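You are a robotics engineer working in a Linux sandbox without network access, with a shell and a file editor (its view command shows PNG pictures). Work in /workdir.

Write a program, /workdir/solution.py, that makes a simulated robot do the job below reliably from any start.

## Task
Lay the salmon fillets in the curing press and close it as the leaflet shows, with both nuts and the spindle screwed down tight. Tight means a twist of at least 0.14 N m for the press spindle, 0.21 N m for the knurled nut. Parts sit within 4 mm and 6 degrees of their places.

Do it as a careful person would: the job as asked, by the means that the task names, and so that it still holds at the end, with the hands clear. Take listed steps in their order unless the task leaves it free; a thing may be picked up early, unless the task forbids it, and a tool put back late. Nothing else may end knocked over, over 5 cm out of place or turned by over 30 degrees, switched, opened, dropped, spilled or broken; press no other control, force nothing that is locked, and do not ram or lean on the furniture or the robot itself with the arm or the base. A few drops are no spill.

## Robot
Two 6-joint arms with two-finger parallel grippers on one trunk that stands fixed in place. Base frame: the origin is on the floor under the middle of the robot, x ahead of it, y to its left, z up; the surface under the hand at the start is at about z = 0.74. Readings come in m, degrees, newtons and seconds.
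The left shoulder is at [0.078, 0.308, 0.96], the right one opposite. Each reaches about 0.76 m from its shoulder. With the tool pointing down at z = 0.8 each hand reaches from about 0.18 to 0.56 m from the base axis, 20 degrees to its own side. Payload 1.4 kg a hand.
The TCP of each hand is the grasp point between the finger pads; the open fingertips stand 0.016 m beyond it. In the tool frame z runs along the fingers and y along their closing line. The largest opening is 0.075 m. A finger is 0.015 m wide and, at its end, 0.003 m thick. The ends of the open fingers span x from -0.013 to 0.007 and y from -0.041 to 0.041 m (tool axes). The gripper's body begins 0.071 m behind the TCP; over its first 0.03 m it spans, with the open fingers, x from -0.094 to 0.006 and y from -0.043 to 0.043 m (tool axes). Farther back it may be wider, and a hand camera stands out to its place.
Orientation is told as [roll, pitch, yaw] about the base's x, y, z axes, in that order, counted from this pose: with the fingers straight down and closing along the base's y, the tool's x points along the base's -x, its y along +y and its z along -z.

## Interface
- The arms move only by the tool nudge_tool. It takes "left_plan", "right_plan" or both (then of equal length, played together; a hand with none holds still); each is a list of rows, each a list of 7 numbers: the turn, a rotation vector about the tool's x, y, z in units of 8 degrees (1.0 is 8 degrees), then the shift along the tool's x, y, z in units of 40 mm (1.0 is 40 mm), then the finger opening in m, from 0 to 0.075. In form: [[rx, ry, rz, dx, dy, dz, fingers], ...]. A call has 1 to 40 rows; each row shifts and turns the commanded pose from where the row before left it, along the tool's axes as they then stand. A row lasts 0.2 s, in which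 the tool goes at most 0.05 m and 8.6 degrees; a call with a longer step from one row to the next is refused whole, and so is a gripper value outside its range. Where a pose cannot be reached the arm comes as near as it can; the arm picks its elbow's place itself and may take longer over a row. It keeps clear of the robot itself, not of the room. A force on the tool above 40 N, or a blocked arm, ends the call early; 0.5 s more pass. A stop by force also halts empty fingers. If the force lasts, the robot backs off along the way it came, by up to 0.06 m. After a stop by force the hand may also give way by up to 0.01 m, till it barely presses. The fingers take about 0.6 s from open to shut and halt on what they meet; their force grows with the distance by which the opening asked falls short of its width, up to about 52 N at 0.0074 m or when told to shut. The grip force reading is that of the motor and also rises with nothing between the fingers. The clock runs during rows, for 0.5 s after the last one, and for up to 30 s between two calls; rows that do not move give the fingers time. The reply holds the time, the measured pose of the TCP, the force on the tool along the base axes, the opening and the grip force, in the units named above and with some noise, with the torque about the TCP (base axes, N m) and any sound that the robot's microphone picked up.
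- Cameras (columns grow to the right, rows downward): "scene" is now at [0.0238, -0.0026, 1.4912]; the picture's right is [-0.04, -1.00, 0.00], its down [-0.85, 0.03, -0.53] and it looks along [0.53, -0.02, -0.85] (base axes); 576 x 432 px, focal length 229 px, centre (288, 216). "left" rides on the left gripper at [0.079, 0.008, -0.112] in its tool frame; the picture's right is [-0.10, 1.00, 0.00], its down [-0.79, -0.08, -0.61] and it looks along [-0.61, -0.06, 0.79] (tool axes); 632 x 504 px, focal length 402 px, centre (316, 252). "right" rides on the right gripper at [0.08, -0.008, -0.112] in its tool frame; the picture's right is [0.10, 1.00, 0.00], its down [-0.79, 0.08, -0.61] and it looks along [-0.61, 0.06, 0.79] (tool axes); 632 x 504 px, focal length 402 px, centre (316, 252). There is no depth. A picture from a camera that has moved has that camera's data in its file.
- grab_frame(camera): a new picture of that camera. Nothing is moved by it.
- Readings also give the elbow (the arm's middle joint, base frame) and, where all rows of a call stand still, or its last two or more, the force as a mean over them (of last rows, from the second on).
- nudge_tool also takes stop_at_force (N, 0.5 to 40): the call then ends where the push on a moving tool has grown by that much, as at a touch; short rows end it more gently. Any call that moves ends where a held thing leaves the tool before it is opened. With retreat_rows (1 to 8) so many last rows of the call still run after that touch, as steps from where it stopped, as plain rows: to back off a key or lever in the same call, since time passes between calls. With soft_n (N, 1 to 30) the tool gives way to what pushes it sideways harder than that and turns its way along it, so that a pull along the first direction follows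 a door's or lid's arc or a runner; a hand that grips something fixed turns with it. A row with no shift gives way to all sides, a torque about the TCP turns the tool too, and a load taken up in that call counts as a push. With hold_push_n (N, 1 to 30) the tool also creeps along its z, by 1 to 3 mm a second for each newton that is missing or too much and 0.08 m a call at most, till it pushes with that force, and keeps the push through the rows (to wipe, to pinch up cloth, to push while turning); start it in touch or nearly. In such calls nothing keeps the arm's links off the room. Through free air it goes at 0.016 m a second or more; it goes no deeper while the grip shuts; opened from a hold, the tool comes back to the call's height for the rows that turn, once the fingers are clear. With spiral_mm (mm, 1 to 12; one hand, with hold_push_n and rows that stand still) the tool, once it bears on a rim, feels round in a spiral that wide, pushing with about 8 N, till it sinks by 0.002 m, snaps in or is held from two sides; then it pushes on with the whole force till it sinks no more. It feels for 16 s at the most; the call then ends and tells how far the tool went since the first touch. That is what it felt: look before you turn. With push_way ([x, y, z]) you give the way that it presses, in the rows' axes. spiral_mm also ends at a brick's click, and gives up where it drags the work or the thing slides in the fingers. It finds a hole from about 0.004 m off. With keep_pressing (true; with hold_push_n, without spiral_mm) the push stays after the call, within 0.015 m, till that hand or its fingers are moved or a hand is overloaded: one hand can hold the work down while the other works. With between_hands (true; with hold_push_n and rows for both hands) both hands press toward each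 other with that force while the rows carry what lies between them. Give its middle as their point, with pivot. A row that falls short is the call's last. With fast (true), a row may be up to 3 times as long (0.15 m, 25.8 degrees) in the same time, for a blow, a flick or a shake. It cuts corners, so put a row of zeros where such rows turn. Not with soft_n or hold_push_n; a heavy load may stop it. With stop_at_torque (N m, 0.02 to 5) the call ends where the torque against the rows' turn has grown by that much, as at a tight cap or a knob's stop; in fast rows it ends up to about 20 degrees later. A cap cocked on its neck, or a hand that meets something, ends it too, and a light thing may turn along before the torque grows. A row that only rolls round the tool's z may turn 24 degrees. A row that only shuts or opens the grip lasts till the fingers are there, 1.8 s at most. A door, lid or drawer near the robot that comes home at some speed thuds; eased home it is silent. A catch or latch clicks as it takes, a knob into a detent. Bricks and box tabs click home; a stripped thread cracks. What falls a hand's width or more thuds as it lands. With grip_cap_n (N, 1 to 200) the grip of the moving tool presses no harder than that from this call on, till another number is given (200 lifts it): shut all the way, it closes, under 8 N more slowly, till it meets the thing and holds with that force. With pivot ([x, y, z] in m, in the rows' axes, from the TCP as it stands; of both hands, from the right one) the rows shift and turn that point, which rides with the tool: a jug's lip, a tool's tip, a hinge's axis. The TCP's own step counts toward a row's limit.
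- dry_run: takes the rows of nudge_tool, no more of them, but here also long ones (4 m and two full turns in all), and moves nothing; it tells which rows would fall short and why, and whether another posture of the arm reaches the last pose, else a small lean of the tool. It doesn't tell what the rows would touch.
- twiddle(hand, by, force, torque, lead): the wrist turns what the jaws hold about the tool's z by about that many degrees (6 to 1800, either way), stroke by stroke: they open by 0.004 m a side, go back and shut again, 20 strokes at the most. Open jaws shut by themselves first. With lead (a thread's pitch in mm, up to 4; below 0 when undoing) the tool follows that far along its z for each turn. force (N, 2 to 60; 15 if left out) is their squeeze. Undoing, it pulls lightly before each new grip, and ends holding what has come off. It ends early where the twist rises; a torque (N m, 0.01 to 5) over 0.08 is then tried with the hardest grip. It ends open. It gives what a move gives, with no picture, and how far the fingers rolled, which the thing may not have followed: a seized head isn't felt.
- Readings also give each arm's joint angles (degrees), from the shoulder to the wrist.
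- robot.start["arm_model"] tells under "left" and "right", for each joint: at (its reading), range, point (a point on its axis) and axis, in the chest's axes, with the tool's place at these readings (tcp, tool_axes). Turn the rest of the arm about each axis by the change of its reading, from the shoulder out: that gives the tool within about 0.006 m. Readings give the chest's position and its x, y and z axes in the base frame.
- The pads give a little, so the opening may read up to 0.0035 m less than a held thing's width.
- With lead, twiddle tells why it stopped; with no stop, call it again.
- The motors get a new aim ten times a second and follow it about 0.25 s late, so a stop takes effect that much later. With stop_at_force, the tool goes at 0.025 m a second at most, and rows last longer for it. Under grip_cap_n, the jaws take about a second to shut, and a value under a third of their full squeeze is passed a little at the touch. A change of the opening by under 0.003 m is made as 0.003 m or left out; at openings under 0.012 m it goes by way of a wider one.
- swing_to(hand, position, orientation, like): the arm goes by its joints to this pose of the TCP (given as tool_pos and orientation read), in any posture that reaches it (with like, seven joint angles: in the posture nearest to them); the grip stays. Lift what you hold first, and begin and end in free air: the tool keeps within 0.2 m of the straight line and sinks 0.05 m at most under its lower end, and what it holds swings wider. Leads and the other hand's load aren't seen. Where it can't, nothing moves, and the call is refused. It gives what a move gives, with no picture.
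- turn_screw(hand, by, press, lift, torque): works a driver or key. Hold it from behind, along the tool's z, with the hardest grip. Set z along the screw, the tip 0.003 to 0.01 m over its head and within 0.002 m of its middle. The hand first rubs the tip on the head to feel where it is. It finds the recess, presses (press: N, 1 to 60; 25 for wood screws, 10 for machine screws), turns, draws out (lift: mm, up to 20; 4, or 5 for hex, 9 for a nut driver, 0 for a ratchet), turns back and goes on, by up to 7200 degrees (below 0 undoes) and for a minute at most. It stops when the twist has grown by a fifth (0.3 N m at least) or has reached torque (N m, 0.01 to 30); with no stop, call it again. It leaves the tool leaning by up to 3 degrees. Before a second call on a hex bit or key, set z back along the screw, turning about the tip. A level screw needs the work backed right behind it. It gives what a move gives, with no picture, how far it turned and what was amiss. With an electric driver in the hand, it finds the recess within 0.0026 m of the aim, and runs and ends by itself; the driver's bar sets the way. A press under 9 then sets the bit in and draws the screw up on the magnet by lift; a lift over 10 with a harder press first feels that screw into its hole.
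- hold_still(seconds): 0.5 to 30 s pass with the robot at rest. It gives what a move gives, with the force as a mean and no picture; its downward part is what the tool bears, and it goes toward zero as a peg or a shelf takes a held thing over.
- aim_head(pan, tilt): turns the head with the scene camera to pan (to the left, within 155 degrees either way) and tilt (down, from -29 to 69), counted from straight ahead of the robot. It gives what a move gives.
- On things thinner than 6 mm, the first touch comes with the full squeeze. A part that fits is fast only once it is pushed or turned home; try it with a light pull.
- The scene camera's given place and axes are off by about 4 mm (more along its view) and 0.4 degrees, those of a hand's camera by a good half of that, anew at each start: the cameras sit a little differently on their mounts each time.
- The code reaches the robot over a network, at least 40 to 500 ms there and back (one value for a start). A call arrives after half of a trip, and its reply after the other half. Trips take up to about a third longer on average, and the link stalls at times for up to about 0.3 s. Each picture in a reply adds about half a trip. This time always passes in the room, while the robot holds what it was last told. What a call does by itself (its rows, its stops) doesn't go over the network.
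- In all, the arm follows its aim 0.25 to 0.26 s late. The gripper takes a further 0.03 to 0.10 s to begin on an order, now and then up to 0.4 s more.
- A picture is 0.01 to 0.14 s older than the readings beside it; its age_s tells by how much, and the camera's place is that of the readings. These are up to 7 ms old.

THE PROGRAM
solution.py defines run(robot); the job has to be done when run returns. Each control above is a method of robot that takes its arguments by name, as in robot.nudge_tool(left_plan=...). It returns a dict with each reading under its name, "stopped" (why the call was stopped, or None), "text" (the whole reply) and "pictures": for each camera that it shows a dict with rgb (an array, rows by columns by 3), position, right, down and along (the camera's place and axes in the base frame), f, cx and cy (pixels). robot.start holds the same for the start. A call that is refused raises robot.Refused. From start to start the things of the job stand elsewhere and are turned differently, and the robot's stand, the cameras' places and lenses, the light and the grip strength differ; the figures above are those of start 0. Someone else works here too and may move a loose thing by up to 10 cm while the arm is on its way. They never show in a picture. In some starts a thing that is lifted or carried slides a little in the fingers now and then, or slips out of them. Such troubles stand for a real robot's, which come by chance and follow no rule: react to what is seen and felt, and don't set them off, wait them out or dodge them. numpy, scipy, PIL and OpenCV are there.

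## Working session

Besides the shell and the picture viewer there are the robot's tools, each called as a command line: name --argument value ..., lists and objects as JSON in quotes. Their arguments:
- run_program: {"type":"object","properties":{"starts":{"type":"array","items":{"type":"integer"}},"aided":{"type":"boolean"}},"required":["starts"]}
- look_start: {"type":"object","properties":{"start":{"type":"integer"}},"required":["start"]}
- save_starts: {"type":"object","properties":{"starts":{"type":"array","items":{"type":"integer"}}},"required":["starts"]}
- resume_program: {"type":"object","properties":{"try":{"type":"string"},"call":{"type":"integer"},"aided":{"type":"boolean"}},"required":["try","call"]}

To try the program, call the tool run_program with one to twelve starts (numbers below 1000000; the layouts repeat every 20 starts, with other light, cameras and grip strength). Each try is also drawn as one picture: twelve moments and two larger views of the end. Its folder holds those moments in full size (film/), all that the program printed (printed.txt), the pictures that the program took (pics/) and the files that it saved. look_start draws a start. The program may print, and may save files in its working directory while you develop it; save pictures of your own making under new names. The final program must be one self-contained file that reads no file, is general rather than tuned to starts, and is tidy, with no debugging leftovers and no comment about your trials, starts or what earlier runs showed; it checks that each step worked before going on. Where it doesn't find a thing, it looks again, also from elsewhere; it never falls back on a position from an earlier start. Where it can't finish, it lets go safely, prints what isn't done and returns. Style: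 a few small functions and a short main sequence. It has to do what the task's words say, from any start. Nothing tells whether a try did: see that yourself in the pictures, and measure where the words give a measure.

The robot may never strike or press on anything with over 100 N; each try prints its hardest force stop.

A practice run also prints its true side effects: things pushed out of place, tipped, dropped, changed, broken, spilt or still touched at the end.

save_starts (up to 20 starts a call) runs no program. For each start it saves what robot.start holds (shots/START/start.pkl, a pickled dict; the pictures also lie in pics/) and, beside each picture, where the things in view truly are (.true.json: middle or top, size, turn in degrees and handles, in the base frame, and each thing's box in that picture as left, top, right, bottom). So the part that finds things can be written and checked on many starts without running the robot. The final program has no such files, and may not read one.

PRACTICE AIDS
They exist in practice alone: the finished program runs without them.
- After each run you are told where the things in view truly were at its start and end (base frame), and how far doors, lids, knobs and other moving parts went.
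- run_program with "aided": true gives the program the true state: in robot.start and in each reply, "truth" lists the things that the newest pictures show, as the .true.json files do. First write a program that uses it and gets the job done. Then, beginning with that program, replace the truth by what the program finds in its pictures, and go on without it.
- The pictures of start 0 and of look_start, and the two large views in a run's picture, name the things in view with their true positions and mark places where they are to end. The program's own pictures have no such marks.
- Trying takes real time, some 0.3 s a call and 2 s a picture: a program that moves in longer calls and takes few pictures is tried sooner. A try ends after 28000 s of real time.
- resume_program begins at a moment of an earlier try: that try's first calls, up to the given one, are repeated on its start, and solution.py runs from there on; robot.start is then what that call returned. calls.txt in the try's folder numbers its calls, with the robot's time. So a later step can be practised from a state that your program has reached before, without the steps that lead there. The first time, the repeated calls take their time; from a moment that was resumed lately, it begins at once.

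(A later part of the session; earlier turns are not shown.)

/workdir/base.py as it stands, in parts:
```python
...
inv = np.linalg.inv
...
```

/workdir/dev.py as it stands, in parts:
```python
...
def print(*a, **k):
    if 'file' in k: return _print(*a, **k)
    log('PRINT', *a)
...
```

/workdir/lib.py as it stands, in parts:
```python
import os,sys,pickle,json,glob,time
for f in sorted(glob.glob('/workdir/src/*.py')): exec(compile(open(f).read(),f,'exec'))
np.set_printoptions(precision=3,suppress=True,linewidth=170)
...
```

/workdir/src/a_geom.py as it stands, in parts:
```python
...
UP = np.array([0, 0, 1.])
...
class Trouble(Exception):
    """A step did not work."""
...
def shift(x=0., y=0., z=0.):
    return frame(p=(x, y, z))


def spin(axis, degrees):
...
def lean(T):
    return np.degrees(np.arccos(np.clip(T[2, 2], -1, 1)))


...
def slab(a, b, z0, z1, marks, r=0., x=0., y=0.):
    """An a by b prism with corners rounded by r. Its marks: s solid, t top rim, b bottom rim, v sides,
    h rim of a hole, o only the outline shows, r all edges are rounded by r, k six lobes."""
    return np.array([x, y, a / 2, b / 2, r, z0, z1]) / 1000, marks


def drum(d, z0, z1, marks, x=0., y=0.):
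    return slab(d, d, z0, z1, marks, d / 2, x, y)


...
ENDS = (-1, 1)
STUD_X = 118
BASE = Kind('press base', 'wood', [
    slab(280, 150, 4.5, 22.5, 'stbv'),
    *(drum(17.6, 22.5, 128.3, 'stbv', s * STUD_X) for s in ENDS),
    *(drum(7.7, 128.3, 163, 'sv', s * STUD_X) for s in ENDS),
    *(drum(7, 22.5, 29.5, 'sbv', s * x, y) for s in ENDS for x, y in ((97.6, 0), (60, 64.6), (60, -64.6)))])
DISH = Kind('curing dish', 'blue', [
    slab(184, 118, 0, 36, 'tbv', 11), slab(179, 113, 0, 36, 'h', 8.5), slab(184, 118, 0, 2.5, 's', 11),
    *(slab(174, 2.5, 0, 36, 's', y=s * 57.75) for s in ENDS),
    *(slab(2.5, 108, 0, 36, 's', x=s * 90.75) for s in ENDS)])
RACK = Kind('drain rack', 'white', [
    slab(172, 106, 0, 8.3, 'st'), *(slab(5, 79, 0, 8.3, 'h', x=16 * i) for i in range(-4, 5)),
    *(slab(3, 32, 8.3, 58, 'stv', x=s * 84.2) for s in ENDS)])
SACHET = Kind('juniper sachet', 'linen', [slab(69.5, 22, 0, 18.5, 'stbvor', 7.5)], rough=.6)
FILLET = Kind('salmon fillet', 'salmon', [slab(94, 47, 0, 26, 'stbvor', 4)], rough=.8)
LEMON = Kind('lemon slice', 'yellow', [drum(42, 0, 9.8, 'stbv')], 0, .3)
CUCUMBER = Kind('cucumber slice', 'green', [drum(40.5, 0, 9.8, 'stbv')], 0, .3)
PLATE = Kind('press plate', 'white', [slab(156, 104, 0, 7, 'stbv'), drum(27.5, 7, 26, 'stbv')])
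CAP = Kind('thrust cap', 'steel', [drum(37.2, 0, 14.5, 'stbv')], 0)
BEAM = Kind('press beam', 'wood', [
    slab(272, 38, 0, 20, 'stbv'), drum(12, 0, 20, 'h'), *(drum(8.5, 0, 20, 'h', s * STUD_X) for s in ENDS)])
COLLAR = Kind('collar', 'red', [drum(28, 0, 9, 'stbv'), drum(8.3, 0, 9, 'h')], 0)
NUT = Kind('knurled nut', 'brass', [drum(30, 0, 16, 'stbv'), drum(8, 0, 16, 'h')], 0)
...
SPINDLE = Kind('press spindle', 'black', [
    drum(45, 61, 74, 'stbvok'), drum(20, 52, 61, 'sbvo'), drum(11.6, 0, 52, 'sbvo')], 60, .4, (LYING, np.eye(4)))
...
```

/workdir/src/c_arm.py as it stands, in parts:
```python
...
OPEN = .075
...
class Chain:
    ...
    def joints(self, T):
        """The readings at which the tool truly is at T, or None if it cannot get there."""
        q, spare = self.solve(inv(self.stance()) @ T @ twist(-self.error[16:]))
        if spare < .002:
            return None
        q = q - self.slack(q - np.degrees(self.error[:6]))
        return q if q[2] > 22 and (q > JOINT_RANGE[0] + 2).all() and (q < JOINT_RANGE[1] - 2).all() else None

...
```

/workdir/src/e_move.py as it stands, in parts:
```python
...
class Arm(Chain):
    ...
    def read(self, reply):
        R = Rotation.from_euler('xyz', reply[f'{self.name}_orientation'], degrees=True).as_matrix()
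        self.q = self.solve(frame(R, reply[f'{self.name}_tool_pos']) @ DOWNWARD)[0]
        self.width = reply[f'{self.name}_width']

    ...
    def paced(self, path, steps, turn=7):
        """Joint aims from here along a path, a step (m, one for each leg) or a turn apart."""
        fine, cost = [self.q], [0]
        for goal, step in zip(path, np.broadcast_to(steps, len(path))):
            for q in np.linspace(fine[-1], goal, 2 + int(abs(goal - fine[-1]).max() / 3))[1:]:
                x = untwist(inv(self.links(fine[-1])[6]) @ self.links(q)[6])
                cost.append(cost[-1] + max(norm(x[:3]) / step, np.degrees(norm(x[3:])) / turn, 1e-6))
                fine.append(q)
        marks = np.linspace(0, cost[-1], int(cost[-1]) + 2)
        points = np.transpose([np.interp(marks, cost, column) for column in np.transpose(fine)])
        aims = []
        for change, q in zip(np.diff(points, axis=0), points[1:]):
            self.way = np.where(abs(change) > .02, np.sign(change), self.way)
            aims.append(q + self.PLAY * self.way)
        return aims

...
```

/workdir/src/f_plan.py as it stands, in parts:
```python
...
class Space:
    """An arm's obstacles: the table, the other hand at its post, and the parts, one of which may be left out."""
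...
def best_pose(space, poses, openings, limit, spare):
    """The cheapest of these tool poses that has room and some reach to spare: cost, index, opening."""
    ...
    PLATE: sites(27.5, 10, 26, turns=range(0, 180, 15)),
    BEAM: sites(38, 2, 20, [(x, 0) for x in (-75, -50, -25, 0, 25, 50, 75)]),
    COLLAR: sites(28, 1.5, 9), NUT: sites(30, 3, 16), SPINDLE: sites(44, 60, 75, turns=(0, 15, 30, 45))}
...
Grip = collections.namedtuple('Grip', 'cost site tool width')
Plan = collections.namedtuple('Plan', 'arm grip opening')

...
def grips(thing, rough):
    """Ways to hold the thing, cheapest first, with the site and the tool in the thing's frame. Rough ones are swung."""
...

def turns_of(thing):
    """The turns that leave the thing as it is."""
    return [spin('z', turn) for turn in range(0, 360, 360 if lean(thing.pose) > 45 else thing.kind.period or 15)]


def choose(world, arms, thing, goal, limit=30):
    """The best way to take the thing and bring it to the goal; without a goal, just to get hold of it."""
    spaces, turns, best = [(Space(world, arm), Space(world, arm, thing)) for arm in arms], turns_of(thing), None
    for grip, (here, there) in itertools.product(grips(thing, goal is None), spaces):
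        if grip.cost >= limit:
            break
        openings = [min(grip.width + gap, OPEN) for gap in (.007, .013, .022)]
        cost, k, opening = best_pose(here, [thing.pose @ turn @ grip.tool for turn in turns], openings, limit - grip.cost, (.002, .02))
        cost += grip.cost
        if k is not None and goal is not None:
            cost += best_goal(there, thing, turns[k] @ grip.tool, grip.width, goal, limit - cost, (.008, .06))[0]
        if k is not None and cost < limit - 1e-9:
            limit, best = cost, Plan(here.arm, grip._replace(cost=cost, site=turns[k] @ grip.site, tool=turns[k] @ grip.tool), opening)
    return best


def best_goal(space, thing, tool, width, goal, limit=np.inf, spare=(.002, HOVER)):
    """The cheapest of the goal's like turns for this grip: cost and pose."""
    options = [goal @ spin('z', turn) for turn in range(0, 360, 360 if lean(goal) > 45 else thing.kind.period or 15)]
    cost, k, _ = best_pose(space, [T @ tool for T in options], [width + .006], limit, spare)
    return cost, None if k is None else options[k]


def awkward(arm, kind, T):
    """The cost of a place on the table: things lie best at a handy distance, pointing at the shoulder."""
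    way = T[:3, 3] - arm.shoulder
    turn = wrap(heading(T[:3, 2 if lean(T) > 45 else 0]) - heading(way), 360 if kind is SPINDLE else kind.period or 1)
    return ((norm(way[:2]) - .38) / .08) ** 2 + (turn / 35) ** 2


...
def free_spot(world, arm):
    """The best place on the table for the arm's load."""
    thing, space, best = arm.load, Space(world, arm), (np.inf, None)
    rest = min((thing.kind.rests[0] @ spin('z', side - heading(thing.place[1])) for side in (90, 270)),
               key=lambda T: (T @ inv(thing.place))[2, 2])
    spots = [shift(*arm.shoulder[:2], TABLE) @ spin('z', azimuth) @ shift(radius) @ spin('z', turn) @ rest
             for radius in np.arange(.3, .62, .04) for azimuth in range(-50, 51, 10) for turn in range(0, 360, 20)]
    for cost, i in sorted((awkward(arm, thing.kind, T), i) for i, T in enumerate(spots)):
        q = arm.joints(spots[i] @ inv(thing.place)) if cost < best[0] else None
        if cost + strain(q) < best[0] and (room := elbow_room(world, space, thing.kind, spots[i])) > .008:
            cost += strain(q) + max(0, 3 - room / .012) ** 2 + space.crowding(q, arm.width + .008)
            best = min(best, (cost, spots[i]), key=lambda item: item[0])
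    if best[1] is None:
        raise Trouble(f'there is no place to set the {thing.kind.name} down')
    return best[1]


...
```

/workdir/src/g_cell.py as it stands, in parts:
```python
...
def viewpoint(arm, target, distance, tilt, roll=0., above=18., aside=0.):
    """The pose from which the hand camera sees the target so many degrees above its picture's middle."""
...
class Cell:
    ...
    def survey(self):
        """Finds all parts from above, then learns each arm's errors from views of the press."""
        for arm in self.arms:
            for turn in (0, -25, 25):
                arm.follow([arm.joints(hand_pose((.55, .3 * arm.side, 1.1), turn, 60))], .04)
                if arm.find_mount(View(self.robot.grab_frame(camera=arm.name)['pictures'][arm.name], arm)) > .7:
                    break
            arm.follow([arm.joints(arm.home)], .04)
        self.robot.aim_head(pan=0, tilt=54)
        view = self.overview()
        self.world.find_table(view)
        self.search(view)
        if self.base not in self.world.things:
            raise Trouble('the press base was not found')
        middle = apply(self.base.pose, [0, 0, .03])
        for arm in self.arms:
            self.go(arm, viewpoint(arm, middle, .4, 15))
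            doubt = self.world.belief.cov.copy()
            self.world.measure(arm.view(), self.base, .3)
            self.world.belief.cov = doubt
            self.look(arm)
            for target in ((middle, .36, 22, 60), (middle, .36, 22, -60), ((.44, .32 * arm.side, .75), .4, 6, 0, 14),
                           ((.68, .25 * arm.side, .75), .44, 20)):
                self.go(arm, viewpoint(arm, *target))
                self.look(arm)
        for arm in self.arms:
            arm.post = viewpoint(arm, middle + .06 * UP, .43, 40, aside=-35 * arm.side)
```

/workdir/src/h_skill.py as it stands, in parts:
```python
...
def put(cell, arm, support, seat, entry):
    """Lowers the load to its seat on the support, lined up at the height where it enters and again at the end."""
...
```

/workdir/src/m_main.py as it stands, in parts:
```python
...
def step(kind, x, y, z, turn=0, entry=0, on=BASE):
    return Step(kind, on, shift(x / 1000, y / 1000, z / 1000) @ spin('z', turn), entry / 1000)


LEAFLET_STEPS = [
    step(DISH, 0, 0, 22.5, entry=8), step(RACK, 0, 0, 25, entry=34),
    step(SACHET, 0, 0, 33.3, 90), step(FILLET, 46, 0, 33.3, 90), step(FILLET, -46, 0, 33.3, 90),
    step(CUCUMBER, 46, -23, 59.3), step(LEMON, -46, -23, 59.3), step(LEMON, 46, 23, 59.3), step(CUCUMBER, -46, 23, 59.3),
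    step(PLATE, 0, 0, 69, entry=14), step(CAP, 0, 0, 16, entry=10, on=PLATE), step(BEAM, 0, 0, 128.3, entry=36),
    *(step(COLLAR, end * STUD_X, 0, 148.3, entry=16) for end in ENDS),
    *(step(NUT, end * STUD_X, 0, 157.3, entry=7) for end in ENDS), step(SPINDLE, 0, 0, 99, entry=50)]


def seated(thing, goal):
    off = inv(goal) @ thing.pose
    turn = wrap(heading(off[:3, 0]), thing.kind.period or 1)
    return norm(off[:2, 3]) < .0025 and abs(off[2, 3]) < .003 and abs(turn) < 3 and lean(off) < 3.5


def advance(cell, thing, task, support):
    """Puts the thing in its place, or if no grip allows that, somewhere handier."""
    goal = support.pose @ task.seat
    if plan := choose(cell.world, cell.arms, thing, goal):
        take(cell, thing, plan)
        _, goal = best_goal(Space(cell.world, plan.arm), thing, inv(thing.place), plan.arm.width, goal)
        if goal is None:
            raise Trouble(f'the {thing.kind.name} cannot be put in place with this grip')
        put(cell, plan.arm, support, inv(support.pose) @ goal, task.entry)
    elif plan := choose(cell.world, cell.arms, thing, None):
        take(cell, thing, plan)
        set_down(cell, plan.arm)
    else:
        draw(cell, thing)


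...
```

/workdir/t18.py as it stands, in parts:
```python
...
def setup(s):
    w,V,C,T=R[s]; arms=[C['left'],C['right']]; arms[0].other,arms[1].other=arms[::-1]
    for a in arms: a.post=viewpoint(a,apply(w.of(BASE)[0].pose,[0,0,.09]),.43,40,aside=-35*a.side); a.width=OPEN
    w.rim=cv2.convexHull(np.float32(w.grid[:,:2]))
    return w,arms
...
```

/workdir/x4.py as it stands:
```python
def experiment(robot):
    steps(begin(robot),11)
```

View /workdir/pics/a.png

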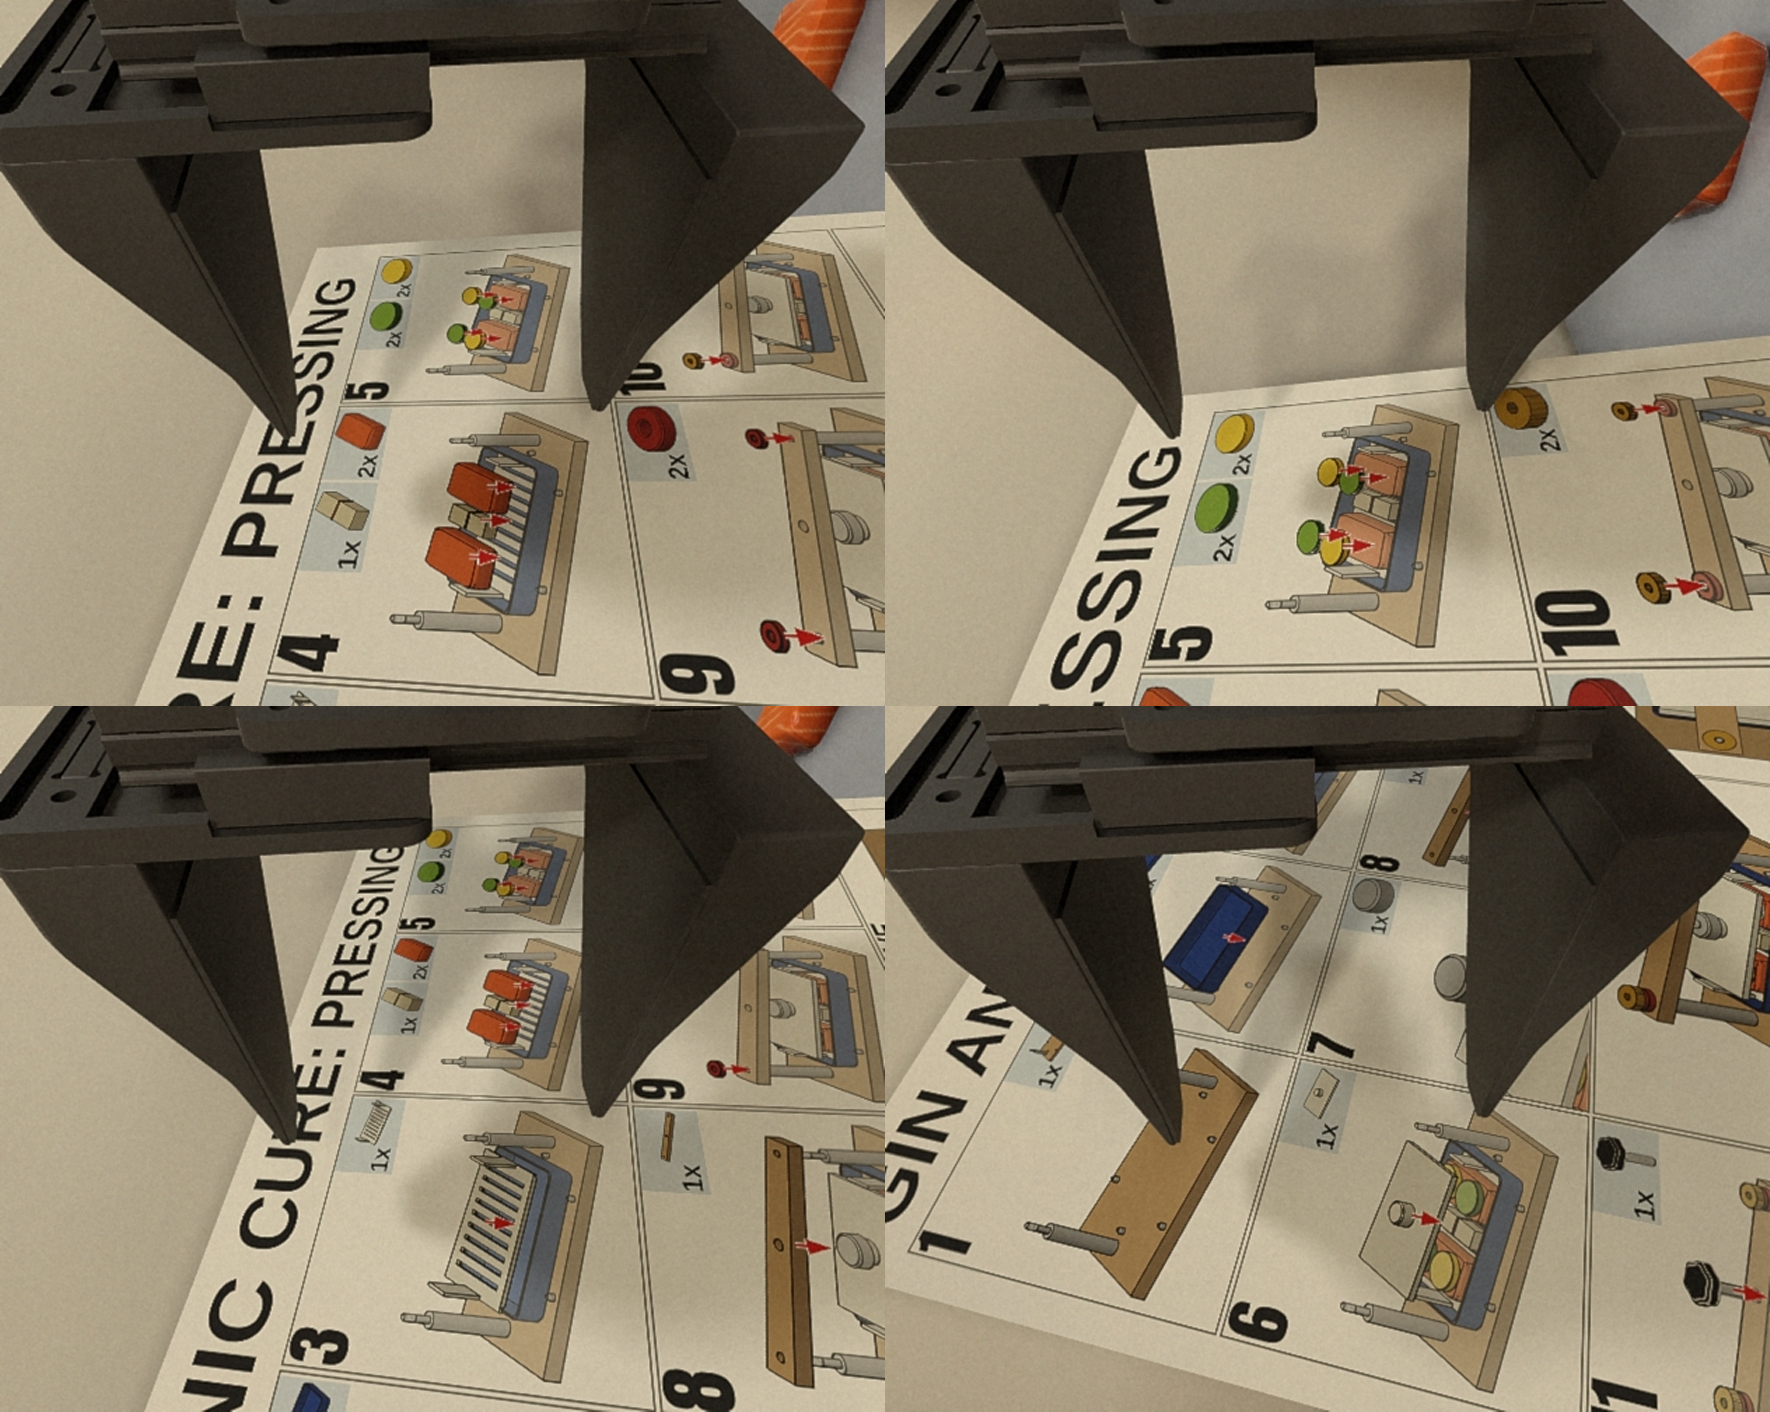

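```bash
cd /workdir && cp -r src src_v2 && python3 - <<'E'
import re
def sub(f,a,b,n=1):
    s=open(f).read(); assert a in s,(f,a); open(f,'w').write(s.replace(a,b) if n==0 else s.replace(a,b,n))
g='src/a_geom.py'
sub(g,"slab(280, 150, 4.5, 22.5, 'stbv')","slab(280, 150, 6, 24, 'stbv')")
sub(g,"drum(17.6, 22.5, 128.3,","drum(17.6, 24, 130,")
sub(g,"drum(7.7, 128.3, 163,","drum(7.7, 130, 164,")
sub(g,"drum(7, 22.5, 29.5,","drum(7, 24, 31,")
sub(g,"slab(184, 118, 0, 2.5, 's', 11)","slab(184, 118, 0, 3.5, 's', 11)")
m='src/m_main.py'
s=open(m).read()
a=s.index('LEAFLET_STEPS = ['); b=s.index('def seated')
s=s[:a]+'''LEAFLET_STEPS = [
    step(DISH, 0, 0, 24, entry=8), step(RACK, 0, 0, 27.7, entry=33),
    step(SACHET, 0, 0, 36, 90), step(FILLET, 46, 0, 36, 90), step(FILLET, -46, 0, 36, 90),
    step(CUCUMBER, 46, -23, 62), step(LEMON, -46, -23, 62), step(LEMON, 46, 23, 62), step(CUCUMBER, -46, 23, 62),
    step(PLATE, 0, 0, 72, entry=14), step(CAP, 0, 0, 16, entry=10, on=PLATE), step(BEAM, 0, 0, 130, entry=34),
    *(step(COLLAR, end * STUD_X, 0, 150, entry=14) for end in ENDS),
    *(step(NUT, end * STUD_X, 0, 159, entry=5) for end in ENDS), step(SPINDLE, 0, 0, 99, entry=50)]


'''+s[b:]
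s=s.replace('''        _, goal = best_goal(Space(cell.world, plan.arm), thing, inv(thing.place), plan.arm.width, goal)
        if goal is None:
            raise Trouble(f'the {thing.kind.name} cannot be put in place with this grip')
        put(cell, plan.arm, support, inv(support.pose) @ goal, task.entry)''','''        put(cell, plan.arm, support, task.seat @ plan.turn, task.entry)''')
open(m,'w').write(s)
f='src/f_plan.py'
s=open(f).read()
a=s.index('def turns_of'); b=s.index('def awkward')
s=s[:a]+'''def choose(world, arms, thing, goal, limit=30):
    """The best way to take the thing and bring it to the goal; without a goal, just to get hold of it."""
    spaces, best = [(Space(world, arm), Space(world, arm, thing)) for arm in arms], None
    alike = [spin('z', turn) for turn in range(0, 360, thing.kind.period or 15)]
    turns = alike[:1] if lean(thing.pose) > 45 else alike
    for grip, (here, there) in itertools.product(grips(thing, goal is None), spaces):
        if grip.cost >= limit:
            break
        openings = [min(grip.width + gap, OPEN) for gap in (.007, .013, .022)]
        cost, k, opening = best_pose(here, [thing.pose @ turn @ grip.tool for turn in turns], openings, limit - grip.cost, (.002, .02))
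        if k is None:
            continue
        grip, j = Grip(grip.cost + cost, turns[k] @ grip.site, turns[k] @ grip.tool, grip.width), 0
        if goal is not None:
            cost, j, _ = best_pose(there, [goal @ turn @ grip.tool for turn in alike], [grip.width + .006], limit - grip.cost, (.006, .05))
            grip = grip._replace(cost=grip.cost + cost)
        if j is not None:
            limit, best = grip.cost, Plan(here.arm, grip, opening, alike[j])
    return best


'''+s[b:]
s=s.replace("'Plan', 'arm grip opening'","'Plan', 'arm grip opening turn'")
s=s.replace("q = arm.joints(spots[i] @ inv(thing.place)) if","q = arm.joints(shift(z=.004) @ spots[i] @ inv(thing.place)) if")
s=s.replace("for x in (-75, -50, -25, 0, 25, 50, 75)]","for x in (-95, -75, -50, -25, 0, 25, 50, 75, 95)]")
open(f,'w').write(s)
e='src/e_move.py'
sub(e,'''        aims = []
        for change, q in zip(np.diff(points, axis=0), points[1:]):
''','''        aims, changes = [], np.diff(points, axis=0)
        for change, q in zip([changes[0], *changes], points):
''')
sub('src/g_cell.py',"arm.post = viewpoint(arm, middle + .06 * UP, .43, 40, aside=-35 * arm.side)","arm.post = viewpoint(arm, middle + .06 * UP, .43, 40, 0, 8, -35 * arm.side)")
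sub('t18.py',".43,40,aside=-35*a.side)",".43,40,0,8,-35*a.side)")
E
cat > ed.py <<'E'
def sub(f,a,b,n=1):
    f=f if '/' in f or f.endswith('.py') else [p for p in __import__('glob').glob('/workdir/src/*.py') if p.split('/')[-1].startswith(f)][0]
    s=open(f).read(); assert a in s,(f,a); open(f,'w').write(s.replace(a,b) if n==0 else s.replace(a,b,n))
def span(f,a,b,new):
    f=f if '/' in f or f.endswith('.py') else [p for p in __import__('glob').glob('/workdir/src/*.py') if p.split('/')[-1].startswith(f)][0]
    s=open(f).read(); i=s.index(a); j=s.index(b,i) if b else len(s); open(f,'w').write(s[:i]+new+s[j:])
E
python3 - <<'E'
from lib import *
from t18 import setup
for s in (0,6,14):
    w,arms=setup(s)
    for a in arms: print(a.post[:3,3], a.joints(a.post).round())
E
./build.sh x4.py
```

```text
[0.3664 0.2905 0.9446] [-13.   1. 115.  54.  49. -73.]
[ 0.4012 -0.2107  0.9465] [  4.   6. 109.  48.  53. -63.]
[0.4046 0.2841 0.9451] [ -9.   7. 109.  49.  54. -67.]
[ 0.4402 -0.2085  0.9444] [  3.  18.  96.  50.  52. -57.]
[0.3745 0.2433 0.945 ] [ -3.   1. 115.  52.  51. -74.]
[ 0.3645 -0.2661  0.9462] [ -7.  -0. 116.  54.  50. -73.]
1528 solution.py
```

run_program --starts '[0,5,9]' --aided true

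```text
start 0: the program ran to its end; ended at 455 s after 269 calls; force stops 1, the hardest at 45 N; side effects: cure fillet0 broken; picture: runs/016_start0/film.png
truly, at the start (base frame, m): press base middle [0.483, 0.052, 0.822], turned -92.0 degrees; curing dish middle [0.41, 0.313, 0.758], turned -88.0 degrees; drain rack middle [0.551, 0.307, 0.769], turned -94.0 degrees; salmon fillet middle [0.419, -0.144, 0.761], turned -96.0 degrees; lemon slice middle [0.6, -0.437, 0.745], turned -83.0 degrees; cucumber slice middle [0.79, -0.255, 0.745], turned 90.0 degrees; salmon fillet middle [0.426, -0.273, 0.761], turned -150.0 degrees; lemon slice middle [0.347, -0.438, 0.745], turned 117.0 degrees; cucumber slice middle [0.475, -0.418, 0.745], turned 26.0 degrees; juniper sachet middle [0.367, 0.023, 0.749], turned -174.0 degrees; press plate middle [0.589, -0.182, 0.753], turned -172.0 degrees; press beam middle [0.637, 0.065, 0.75], turned -92.0 degrees; collar middle [0.554, 0.467, 0.744], turned 6.0 degrees; collar middle [0.649, 0.298, 0.744], turned -110.0 degrees; press spindle middle [0.728, -0.151, 0.756], turned -171.0 degrees; knurled nut middle [0.362, 0.144, 0.748], turned 136.0 degrees
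truly, at the end (base frame, m): press base middle [0.483, 0.052, 0.822], turned -92.0 degrees; curing dish middle [0.484, 0.053, 0.782], turned -92.0 degrees; drain rack middle [0.484, 0.056, 0.797], turned 88.0 degrees; salmon fillet middle [0.491, 0.114, 0.801], turned -88.0 degrees; cucumber slice middle [0.79, -0.255, 0.745], turned 90.0 degrees; salmon fillet middle [0.426, -0.273, 0.761], turned -150.0 degrees; lemon slice middle [0.347, -0.438, 0.745], turned 117.0 degrees; cucumber slice middle [0.475, -0.418, 0.745], turned 26.0 degrees; juniper sachet middle [0.488, 0.047, 0.785], turned -91.0 degrees; press plate middle [0.589, -0.182, 0.753], turned -172.0 degrees; press beam middle [0.637, 0.065, 0.75], turned -92.0 degrees; collar middle [0.649, 0.298, 0.744], turned -110.0 degrees; press spindle middle [0.728, -0.151, 0.756], turned -171.0 degrees; knurled nut middle [0.362, 0.144, 0.748], turned 136.0 degrees; knurled nut middle [0.356, -0.058, 0.748], turned 17.0 degrees; fish board middle [0.414, -0.239, 0.744], turned -93.0 degrees
n.py", line 1420, in install
    raise Trouble(f'the {task.kind.name} is not in its place')
<run_path>.Trouble: the salmon fillet is not in its place

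start 5: the program ran to its end; ended at 366 s after 240 calls; force stops 1, the hardest at 42 N; side effects: none; picture: runs/016_start5/film.png
truly, at the start (base frame, m): press base middle [0.48, 0.121, 0.822], turned -89.0 degrees; curing dish middle [0.366, 0.416, 0.758], turned 85.0 degrees; drain rack middle [0.51, 0.381, 0.769], turned -88.0 degrees; salmon fillet middle [0.372, -0.082, 0.761], turned -94.0 degrees; lemon slice middle [0.302, -0.228, 0.752], turned 150.0 degrees; cucumber slice middle [0.709, -0.24, 0.745], turned -141.0 degrees; salmon fillet middle [0.37, -0.157, 0.761], turned -88.0 degrees; lemon slice middle [0.461, -0.385, 0.745], turned -139.0 degrees; cucumber slice middle [0.436, -0.294, 0.751], turned -88.0 degrees; juniper sachet middle [0.325, 0.1, 0.749], turned -3.0 degrees; press plate middle [0.536, -0.199, 0.753], turned 2.0 degrees; thrust cap middle [0.709, -0.062, 0.748], turned -105.0 degrees; press beam middle [0.611, 0.111, 0.75], turned -90.0 degrees; collar middle [0.601, 0.476, 0.744], turned -92.0 degrees; press spindle middle [0.592, -0.377, 0.756], turned -31.0 degrees; knurled nut middle [0.33, 0.026, 0.748], turned 139.0 degrees
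truly, at the end (base frame, m): press base middle [0.48, 0.121, 0.822], turned -89.0 degrees; curing dish middle [0.479, 0.12, 0.782], turned -88.0 degrees; drain rack middle [0.481, 0.121, 0.797], turned 91.0 degrees; salmon fillet middle [0.372, -0.082, 0.761], turned -94.0 degrees; lemon slice middle [0.302, -0.228, 0.752], turned 150.0 degrees; salmon fillet middle [0.37, -0.157, 0.761], turned -88.0 degrees; lemon slice middle [0.461, -0.385, 0.745], turned -139.0 degrees; cucumber slice middle [0.436, -0.294, 0.751], turned -88.0 degrees; juniper sachet middle [0.479, 0.121, 0.785], turned 91.0 degrees; press plate middle [0.536, -0.199, 0.753], turned 2.0 degrees; thrust cap middle [0.709, -0.062, 0.748], turned -105.0 degrees; press beam middle [0.611, 0.111, 0.75], turned -90.0 degrees; collar middle [0.604, 0.305, 0.744], turned -107.0 degrees; press spindle middle [0.592, -0.377, 0.756], turned -31.0 degrees; knurled nut middle [0.33, 0.026, 0.748], turned 139.0 degrees; knurled nut middle [0.587, -0.087, 0.748], turned -83.0 degrees
n.py", line 1420, in install
    raise Trouble(f'the {task.kind.name} is not in its place')
<run_path>.Trouble: the salmon fillet is not in its place

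start 9: the program ran to its end; ended at 671 s after 430 calls; force stops 0; side effects: none; picture: runs/016_start9/film.png
truly, at the start (base frame, m): press base middle [0.459, 0.056, 0.822], turned -92.0 degrees; curing dish middle [0.364, 0.337, 0.758], turned 88.0 degrees; drain rack middle [0.507, 0.328, 0.769], turned -90.0 degrees; salmon fillet middle [0.389, -0.193, 0.761], turned -47.0 degrees; lemon slice middle [0.338, -0.279, 0.753], turned -90.0 degrees; cucumber slice middle [0.443, -0.341, 0.753], turned -167.0 degrees; salmon fillet middle [0.34, -0.412, 0.758], turned -60.0 degrees; lemon slice middle [0.573, -0.435, 0.745], turned 2.0 degrees; cucumber slice middle [0.499, -0.419, 0.745], turned -110.0 degrees; juniper sachet middle [0.319, 0.01, 0.749], turned -2.0 degrees; press plate middle [0.522, -0.215, 0.753], turned -90.0 degrees; thrust cap middle [0.65, -0.431, 0.748], turned 81.0 degrees; press beam middle [0.755, -0.086, 0.75], turned -98.0 degrees; collar middle [0.503, 0.467, 0.744], turned -145.0 degrees; collar middle [0.61, 0.282, 0.744], turned -90.0 degrees; press spindle middle [0.686, -0.28, 0.756], turned 49.0 degrees
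truly, at the end (base frame, m): press base middle [0.459, 0.056, 0.822], turned -92.0 degrees; curing dish middle [0.46, 0.055, 0.782], turned -92.0 degrees; drain rack middle [0.46, 0.058, 0.797], turned 88.0 degrees; salmon fillet middle [0.465, 0.098, 0.789], turned -94.0 degrees; lemon slice middle [0.338, -0.279, 0.753], turned -90.0 degrees; cucumber slice middle [0.443, -0.341, 0.753], turned -167.0 degrees; salmon fillet middle [0.34, -0.412, 0.758], turned -60.0 degrees; lemon slice middle [0.573, -0.435, 0.745], turned 2.0 degrees; cucumber slice middle [0.499, -0.419, 0.745], turned -110.0 degrees; juniper sachet middle [0.459, 0.055, 0.785], turned 92.0 degrees; press plate middle [0.522, -0.215, 0.753], turned -90.0 degrees; press beam middle [0.755, -0.086, 0.75], turned -98.0 degrees; collar middle [0.61, 0.282, 0.744], turned -90.0 degrees; press spindle middle [0.686, -0.28, 0.756], turned 49.0 degrees; knurled nut middle [0.324, 0.123, 0.748], turned 62.0 degrees; knurled nut middle [0.335, -0.062, 0.748], turned 11.0 degrees
n.py", line 1420, in install
    raise Trouble(f'the {task.kind.name} is not in its place')
<run_path>.Trouble: the salmon fillet is not in its place
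```

```bash
cd /workdir; for s in 0 5 9; do echo == $s; sed -n '/SNAP 1 /,$p' runs/016_start$s/log.txt | cut -c1-170 | head -48; done
```

```text
== 0
[ 97  176.4] SNAP 1 drain rack
[ 97  176.4] TAKE sachet [367.5  23.  740.2] left cost 1.8 tilt 20 skew 0 swing 0 open 35 at [0.  0.  9.5]
[ 99  179.7] look l 1.1s w35.4 sachet 1.00 err[1. 2. 1.] tilt 0/0 | low: base0.3
[101  183.5] look l 0.2s w35.4 sachet 0.83 err[1. 2. 1.] tilt 0/0 | low:
[103  187.3] trim [-1.3 -1.7 -0.8]2.3 -> [-0.1  0.2  0.3]0.4 2 calls
[106  191.9] look l 0.2s w21.8 sachet 0.88 err[1. 2. 2.] tilt 1/0 inhand [ 2.3  0.4 18.7] | low:
[108  197.7] look r 0.7s w75.0 sachet 0.52 err[-1.  2.  2.] tilt 0/1 inhand [ 2.3  0.4 18.7] | low: sachet0.5
[109  197.7] look l 0.3s w21.8 sachet 0.92 err[0. 2. 2.] tilt 0/1 inhand [ 2.3  0.4 18.5] | low:
[111  200.9] look r 0.2s w75.0 sachet 0.88 err[0. 1. 2.] tilt 0/1 inhand [ 2.3  0.3 18.7] | low:
[112  200.9] look l 0.2s w21.8 sachet 1.00 err[-0.  1.  2.] tilt 1/1 inhand [ 2.5  0.3 18.7] | low: dish0.4
[114  203.7] look r 0.2s w75.0 sachet 1.00 err[-1.  1.  1.] tilt 1/0 inhand [ 2.4  0.3 18.6] | low:
[115  203.7] look l 0.2s w21.8 sachet 1.00 err[-0.  1.  1.] tilt 0/0 inhand [ 2.4  0.3 18.8] | low: dish0.5
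[118  207.8] look l 0.2s w29.8 sachet 0.90 err[-0.  1.  2.] tilt 1/0 | low:
[119  207.8] look r 0.6s w75.0 sachet 0.94 err[-0.  1.  2.] tilt 0/0 | low:
[119  207.8] SEATED sachet [ 0.1 -0.2  1.4] turn -0.2 lean 0.5
[120  210.2] SNAP 2 juniper sachet
[120  210.2] TAKE fillet [451.3 -78.6 763.5] right cost 3.3 tilt 45 skew 0 swing 0 open 70 at [-10.   0.  18.]
[123  219.9] look r 1.0s w69.9 fillet 1.00 err[18. -1.  1.] tilt 12/0 | low:
[123  219.9] PRINT salmon fillet: the salmon fillet has moved
[123  219.9] TAKE fillet [ 436.8 -146.3  748.4] right cost 3.0 tilt 30 skew 0 swing 0 open 70 at [-20.   0.  14.]
[125  224.2] look r 1.1s w69.9 fillet 1.00 err[-1.  0.  1.] tilt 0/0 | low: block0.5
[125  224.2] PRINT salmon fillet: the salmon fillet has moved
[125  224.2] TAKE fillet [ 420.3 -145.   748.2] right cost 3.5 tilt 45 skew 0 swing 0 open 70 at [10. -0. 18.]
[127  228.4] look r 0.3s w69.9 fillet 0.92 err[-1.  0.  2.] tilt 0/0 | low: block0.5
[129  231.4] look r 0.3s w69.9 fillet 0.74 err[-2.  0.  2.] tilt 0/0 | low: rack0.4
[130  233.5] trim [0.5 1.4 0.9]1.6 -> [-1.1 -0.4 -0.7]1.3 1 calls
[133  238.1] look r 0.3s w46.7 fillet 0.55 err[-2.  0.  1.] tilt 1/1 inhand [11.6 -0.  30.7] | low: block0.5 fillet0.5
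[135  244.2] look l 0.3s w75.0 fillet 0.92 err[ 0. -1.  1.] tilt 2/0 inhand [11.8 -0.2 31.9] | low:
[136  244.2] look r 0.3s w46.7 fillet 0.72 err[-0.  0.  2.] tilt 1/0 inhand [ 9.9 -0.2 30.8] | low:
[137  246.9] trim [ 0.4 -4.1 -3. ]4.7 -> [-1.6 -1.1 -2.3]2.4 1 calls
[139  248.8] look l 0.2s w75.0 fillet 0.99 err[-0.  1.  2.] tilt 1/1 inhand [ 9.7 -0.2 30.9] | low:
[140  248.8] look r 0.2s w46.7 fillet 0.92 err[-0.  1.  2.] tilt 1/1 inhand [ 9.6  0.4 30.4] | low:
[145  258.2] trim [0.8 2.6 1.8]3.3 -> [0.5 0.2 0.2]0.9 5 calls
[146  258.2] look l 0.2s w75.0 fillet 1.00 err[-1.  2.  3.] tilt 2/1 inhand [ 9.3  0.5 30.6] | low:
[147  258.2] look r 0.2s w46.7 fillet 0.84 err[-1.  1.  3.] tilt 2/1 inhand [ 9.3  0.5 30.4] | low:
[148  260.8] trim [-0.1  0.8  0.4]1.3 -> [0.3 0.2 0.5]0.8 1 calls
[150  262.7] look l 0.2s w75.0 fillet 0.85 err[-1.  2.  2.] tilt 1/0 inhand [ 8.6  0.4 30.5] | low:
[151  262.7] look r 0.2s w46.7 fillet 0.90 err[-1.  1.  2.] tilt 0/0 inhand [ 9.1  0.6 30.4] | low: collar0.5
[154  266.9] look r 0.3s w54.7 fillet 0.78 err[-1.  1.  3.] tilt 2/0 | low:
[155  266.9] look l 0.3s w75.0 fillet 0.91 err[-1.  1.  3.] tilt 1/0 | low:
[155  266.9] NOT SEATED fillet [-2.2  1.   3.1] turn 1.0 lean 1.3
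[155  266.9] TAKE fillet [488.3  95.7 778.1] right cost 5.4 tilt 38 skew 0 swing 0 open 55 at [10. -0. 18.]
[157  270.7] look r 0.3s w54.7 fillet 0.91 err[-1.  1.  3.] tilt 1/0 | low:
[159  273.7] look r 0.2s w54.5 fillet 0.79 err[-2.  1.  3.] tilt 1/0 | low:
[162  279.2] trim [ 1.9 -1.9 -3.9]3.5 -> [-0.1 -1.  -0.6]1.1 3 calls
[165  282.9] look r 0.5s w46.1 fillet 0.76 err[-2.  0.  3.] tilt 2/3 inhand [ 0.2  0.8 26.6] | low: rack0.5 base0.3
[167  285.5] look l 0.2s w75.0 fillet 0.75 err[-2.  2.  2.] tilt 1/1 inhand [-1.   1.1 27.3] | low: rack0.5
[168  285.5] look r 1.7s w46.1 fillet 0.93 err[-2.  3.  2.] tilt 1/1 inhand [-0.9  0.6 27.1] | low: dish0.4 base0.3 beam0.3 plate0.4
== 5
[218  336.8] SNAP 1 drain rack
[218  336.8] TAKE sachet [328.6  98.3 740.2] left cost 2.3 tilt 10 skew 0 swing 0 open 35 at [0.  0.  9.5]
[219  340.3]    ! nudge_tool stops so far: 1, the hardest at 42 N
[220  340.3] look l 0.2s w35.3 sachet 0.92 err[-0.  2.  2.] tilt 0/0 | low:
[221  343.0]    ! nudge_tool stops so far: 1, the hardest at 42 N
[222  343.0] look l 0.1s w35.3 sachet 0.86 err[-0.  2.  2.] tilt 0/0 | low:
[223  345.8]    ! nudge_tool stops so far: 1, the hardest at 42 N
[224  347.9]    ! nudge_tool stops so far: 1, the hardest at 42 N
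[225  347.9] look l 0.2s w21.9 sachet 1.00 err[-0.  1.  2.] tilt 0/0 inhand [ 1.7  0.2 19. ] | low:
[226  353.1]    ! nudge_tool stops so far: 1, the hardest at 42 N
[227  353.1] look r 0.2s w75.0 sachet 1.00 err[-0.  0.  1.] tilt 2/1 inhand [ 1.2  0.3 19.8] | low:
[228  353.1] look l 0.2s w21.9 sachet 1.00 err[0. 0. 2.] tilt 2/1 inhand [ 1.4  0.3 19.4] | low:
[229  355.7]    ! nudge_tool stops so far: 1, the hardest at 42 N
[230  355.7] look r 0.2s w75.0 sachet 1.00 err[1. 1. 2.] tilt 0/2 inhand [ 1.5  0.3 19.4] | low:
[231  355.7] look l 0.2s w21.9 sachet 0.96 err[1. 1. 2.] tilt 0/2 inhand [ 1.5  0.3 19.2] | low: dish0.5
[232  358.1]    ! nudge_tool stops so far: 1, the hardest at 42 N
[232  358.1] trim [ 0.3  1.4 -0.5]1.6 -> [0.2 0.3 0.1]0.4 1 calls
[233  360.1]    ! nudge_tool stops so far: 1, the hardest at 42 N
[234  360.1] look r 0.2s w75.0 sachet 1.00 err[-0.  0.  1.] tilt 0/2 inhand [ 1.5  0.3 19.3] | low:
[235  360.1] look l 0.2s w21.9 sachet 0.96 err[-0.  0.  2.] tilt 0/2 inhand [ 1.5  0.3 19.3] | low:
[236  361.9]    ! nudge_tool stops so far: 1, the hardest at 42 N
[237  363.9]    ! nudge_tool stops so far: 1, the hardest at 42 N
[238  363.9] look l 0.2s w29.8 sachet 0.90 err[-0. -0.  2.] tilt 0/0 | low:
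[239  363.9] look r 0.2s w75.0 sachet 0.91 err[ 0. -0.  1.] tilt 0/0 | low:
[239  363.9] SEATED sachet [0.9 0.3 1.1] turn -0.2 lean 0.3
[240  365.8]    ! hold_still stops so far: 1, the hardest at 42 N
[240  365.8] SNAP 2 juniper sachet
[240  365.8] TAKE fillet [379.3 -83.2 748.9] left cost 2.4 tilt 38 skew 0 swing 0 open 70 at [-20.   0.  14.]
[240  365.8] PRINT salmon fillet: the left arm has no clear way
[240  365.8] TAKE fillet [379.3 -83.2 748.9] left cost 2.4 tilt 38 skew 0 swing 0 open 70 at [-20.   0.  14.]
[240  365.8] PRINT salmon fillet: the left arm has no clear way
[240  365.8] TAKE fillet [379.3 -83.2 748.9] left cost 2.4 tilt 38 skew 0 swing 0 open 70 at [-20.   0.  14.]
[240  365.8] PRINT salmon fillet: the left arm has no clear way
[240  365.8] TAKE fillet [379.3 -83.2 748.9] left cost 2.4 tilt 38 skew 0 swing 0 open 70 at [-20.   0.  14.]
[240  365.8] PRINT salmon fillet: the left arm has no clear way
[240  365.8] TAKE fillet [379.3 -83.2 748.9] left cost 2.4 tilt 38 skew 0 swing 0 open 70 at [-20.   0.  14.]
[240  365.8] PRINT salmon fillet: the left arm has no clear way
[240  365.8] TAKE fillet [379.3 -83.2 748.9] left cost 2.4 tilt 38 skew 0 swing 0 open 70 at [-20.   0.  14.]
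[240  365.8] PRINT salmon fillet: the left arm has no clear way
[240  365.8] TAKE fillet [379.3 -83.2 748.9] left cost 2.4 tilt 38 skew 0 swing 0 open 70 at [-20.   0.  14.]
[240  365.8] PRINT salmon fillet: the left arm has no clear way
[240  365.8] TAKE fillet [379.3 -83.2 748.9] left cost 2.4 tilt 38 skew 0 swing 0 open 70 at [-20.   0.  14.]
[240  365.8] PRINT salmon fillet: the left arm has no clear way
[240  365.8] TAKE fillet [379.3 -83.2 748.9] left cost 2.4 tilt 38 skew 0 swing 0 open 70 at [-20.   0.  14.]
[240  365.8] PRINT salmon fillet: the left arm has no clear way
[240  365.8] TAKE fillet [379.3 -83.2 748.9] left cost 2.4 tilt 38 skew 0 swing 0 open 70 at [-20.   0.  14.]
[240  365.8] PRINT salmon fillet: the left arm has no clear way
[240  365.8] Traceback (most recent call last):
== 9
[330  515.3] SNAP 1 drain rack
[330  515.3] TAKE sachet [320.4  13.4 740.2] left cost 2.4 tilt -0 skew 0 swing 0 open 35 at [0.  0.  9.5]
[332  519.1] look l 0.2s w35.3 sachet 0.94 err[-0. -1.  2.] tilt 0/0 | low: dish0.5
[334  522.0] look l 0.1s w35.3 sachet 0.77 err[-0. -1.  2.] tilt 0/0 | low: dish0.1
[337  527.6] trim [ 0.5 -1.1  1.7]1.6 -> [-0.9 -0.5 -0.1]1.1 3 calls
[340  531.9] look l 0.2s w21.8 sachet 0.96 err[-0.  1.  3.] tilt 1/1 inhand [-1.8  0.3 17.7] | low: dish0.5
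[342  538.0] look r 0.2s w74.9 sachet 0.89 err[-1. -1.  2.] tilt 1/1 inhand [-1.9  0.2 17. ] | low:
[343  538.0] look l 0.2s w21.8 sachet 0.96 err[-1.  1.  2.] tilt 1/1 inhand [-1.5  0.4 16.9] | low:
[345  540.9] look r 0.2s w74.9 sachet 0.62 err[-1. -1.  3.] tilt 1/1 inhand [-1.6  0.3 17.3] | low:
[346  540.9] look l 0.2s w21.8 sachet 0.95 err[-1.  0.  2.] tilt 2/1 inhand [-1.5  0.6 16.9] | low:
[348  545.4] trim [ 3.  -1.7  1.6]3.6 -> [-0.5 -0.3 -0.1]0.8 2 calls
[349  545.4] look r 0.2s w74.9 sachet 0.48 err[0. 2. 2.] tilt 1/2 inhand [-1.5  0.6 16.9] | low: sachet0.5
[350  545.4] look l 0.2s w21.8 sachet 0.95 err[-0.  1.  2.] tilt 1/2 inhand [-1.5  0.4 16.9] | low: dish0.4 plate0.5 base0.5
[351  548.0] trim [0.2 1.2 0.1]1.3 -> [-0.1  0.7 -0. ]0.9 1 calls
[353  549.9] look r 0.2s w74.9 sachet -1.00 err[-1.  2.  0.] tilt 0/2 inhand [-1.5  0.4 16.9] | low:
[354  549.9] look l 0.2s w21.8 sachet 0.67 err[-1.  1.  1.] tilt 1/2 inhand [-1.5  0.9 16.8] | low: dish0.5 base0.5 plate0.5
[357  554.3] look l 0.2s w29.8 sachet 0.72 err[-1.  1.  2.] tilt 1/0 | low:
[358  554.3] look r 0.2s w74.9 sachet 1.00 err[-1.  1.  1.] tilt 2/0 | low:
[358  554.3] SEATED sachet [ 0.7 -0.1  0.9] turn -2.2 lean 1.6
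[359  556.4] SNAP 2 juniper sachet
[359  556.4] TAKE fillet [ 391.8 -189.3  748.1] right cost 3.7 tilt 38 skew 0 swing 0 open 70 at [-10.   0.  18.]
[362  564.2] look r 0.3s w70.1 fillet 0.86 err[ 1. -0.  2.] tilt 0/0 | low:
[364  567.3] look r 0.8s w70.1 fillet 0.58 err[ 1. -0.  2.] tilt 0/0 | low: dish0.5
[366  571.8] trim [1.4 0.1 0.6]1.5 -> [-0.7  0.2 -0.5]0.8 2 calls
[369  577.2] look r 0.3s w45.8 fillet 0.68 err[5. 2. 4.] tilt 9/1 inhand [ 1.1 -1.8 34.4] | low: rack0.4
[371  584.0] look l 0.2s w74.6 fillet 0.68 err[ 3. -3.  4.] tilt 1/11 inhand [ 2.3 -2.4 33.5] | low: dish0.5
[372  584.0] look r 0.2s w45.8 fillet 0.65 err[ 3. -1.  2.] tilt 2/11 inhand [ 2.8 -2.4 32.4] | low:
[374  586.9] look l 0.2s w74.6 fillet 0.91 err[1. 1. 2.] tilt 1/4 inhand [ 3.6 -2.2 32.6] | low: dish0.5
[375  586.9] look r 0.2s w45.8 fillet 0.79 err[ 2. -0.  1.] tilt 0/4 inhand [ 3.4 -1.6 32.4] | low: collar0.5
[380  596.5] trim [-1.3  1.2  0.5]2.6 -> [0.7 0.1 0.8]0.8 5 calls
[382  598.4] look l 0.4s w74.6 fillet 0.71 err[ 2. -1. -1.] tilt 0/4 inhand [ 3.6 -1.8 32.1] | low: dish0.5 board0.3
[383  598.4] look r 0.2s w45.8 fillet 0.79 err[ 2. -0.  1.] tilt 2/4 inhand [ 4.  -0.8 32.3] | low: sachet0.5
[386  603.9] look r 0.3s w53.8 fillet 0.92 err[ 2. -2.  3.] tilt 2/0 | low: dish0.5 base0.2 sachet0.5
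[387  603.9] look l 0.3s w74.6 fillet 0.83 err[ 1. -2.  3.] tilt 2/0 | low: dish0.5
[387  603.9] NOT SEATED fillet [-1.3 -3.5  2.6] turn 0.7 lean 1.6
[387  603.9] TAKE fillet [463.9 108.9 777.7] left cost 10.1 tilt 50 skew 0 swing 0 open 55 at [-20.   0.  14.]
[390  616.0] look l 0.2s w53.8 fillet 0.87 err[ 1. -2.  3.] tilt 2/0 | low: base0.3
[392  618.8] look l 0.2s w53.8 fillet 0.87 err[ 1. -2.  3.] tilt 2/0 | low: collar0.5 rack0.1
[396  626.2] trim [-1.4  1.9 -0.8]2.5 -> [-0.5  0.9 -0.1]1.3 4 calls
[399  630.0] look l 0.3s w46.1 fillet 0.93 err[-1. -5. -0.] tilt 6/3 inhand [-1.2 -1.4 33. ] | low: base0.3
[401  633.7] look r 0.2s w74.9 fillet 0.98 err[-0. -2.  1.] tilt 3/4 inhand [-2.5  0.3 32. ] | low:
[402  633.7] look l 0.4s w46.1 fillet 0.90 err[-1. -1.  0.] tilt 2/4 inhand [-1.9  0.6 32.7] | low: rack0.4 beam0.4 sachet0.4
[403  636.7] trim [-1.1 -4.7 -1.3]8.4 -> [-1.  -2.5 -0.4]2.8 1 calls
[404  636.7] look r 0.2s w74.9 fillet 0.81 err[ 0. -0.  2.] tilt 2/3 inhand [-1.9  1.  32.3] | low:
[405  636.7] look l 0.4s w46.1 fillet 0.83 err[0. 1. 0.] tilt 1/3 inhand [-1.7  2.1 32.7] | low: beam0.3 sachet0.3
[406  639.6] trim [-0.4 -3.8  0.6]4.5 -> [ 0.4  2.6 -0.6]2.7 1 calls
[408  641.5] look r 0.2s w74.9 fillet 0.94 err[-0.  2.  1.] tilt 1/3 inhand [-2.1  2.6 32.2] | low:
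[409  641.5] look l 0.2s w46.1 fillet 0.97 err[0. 2. 0.] tilt 0/3 inhand [-1.4  2.9 32.4] | low: rack0.5
```

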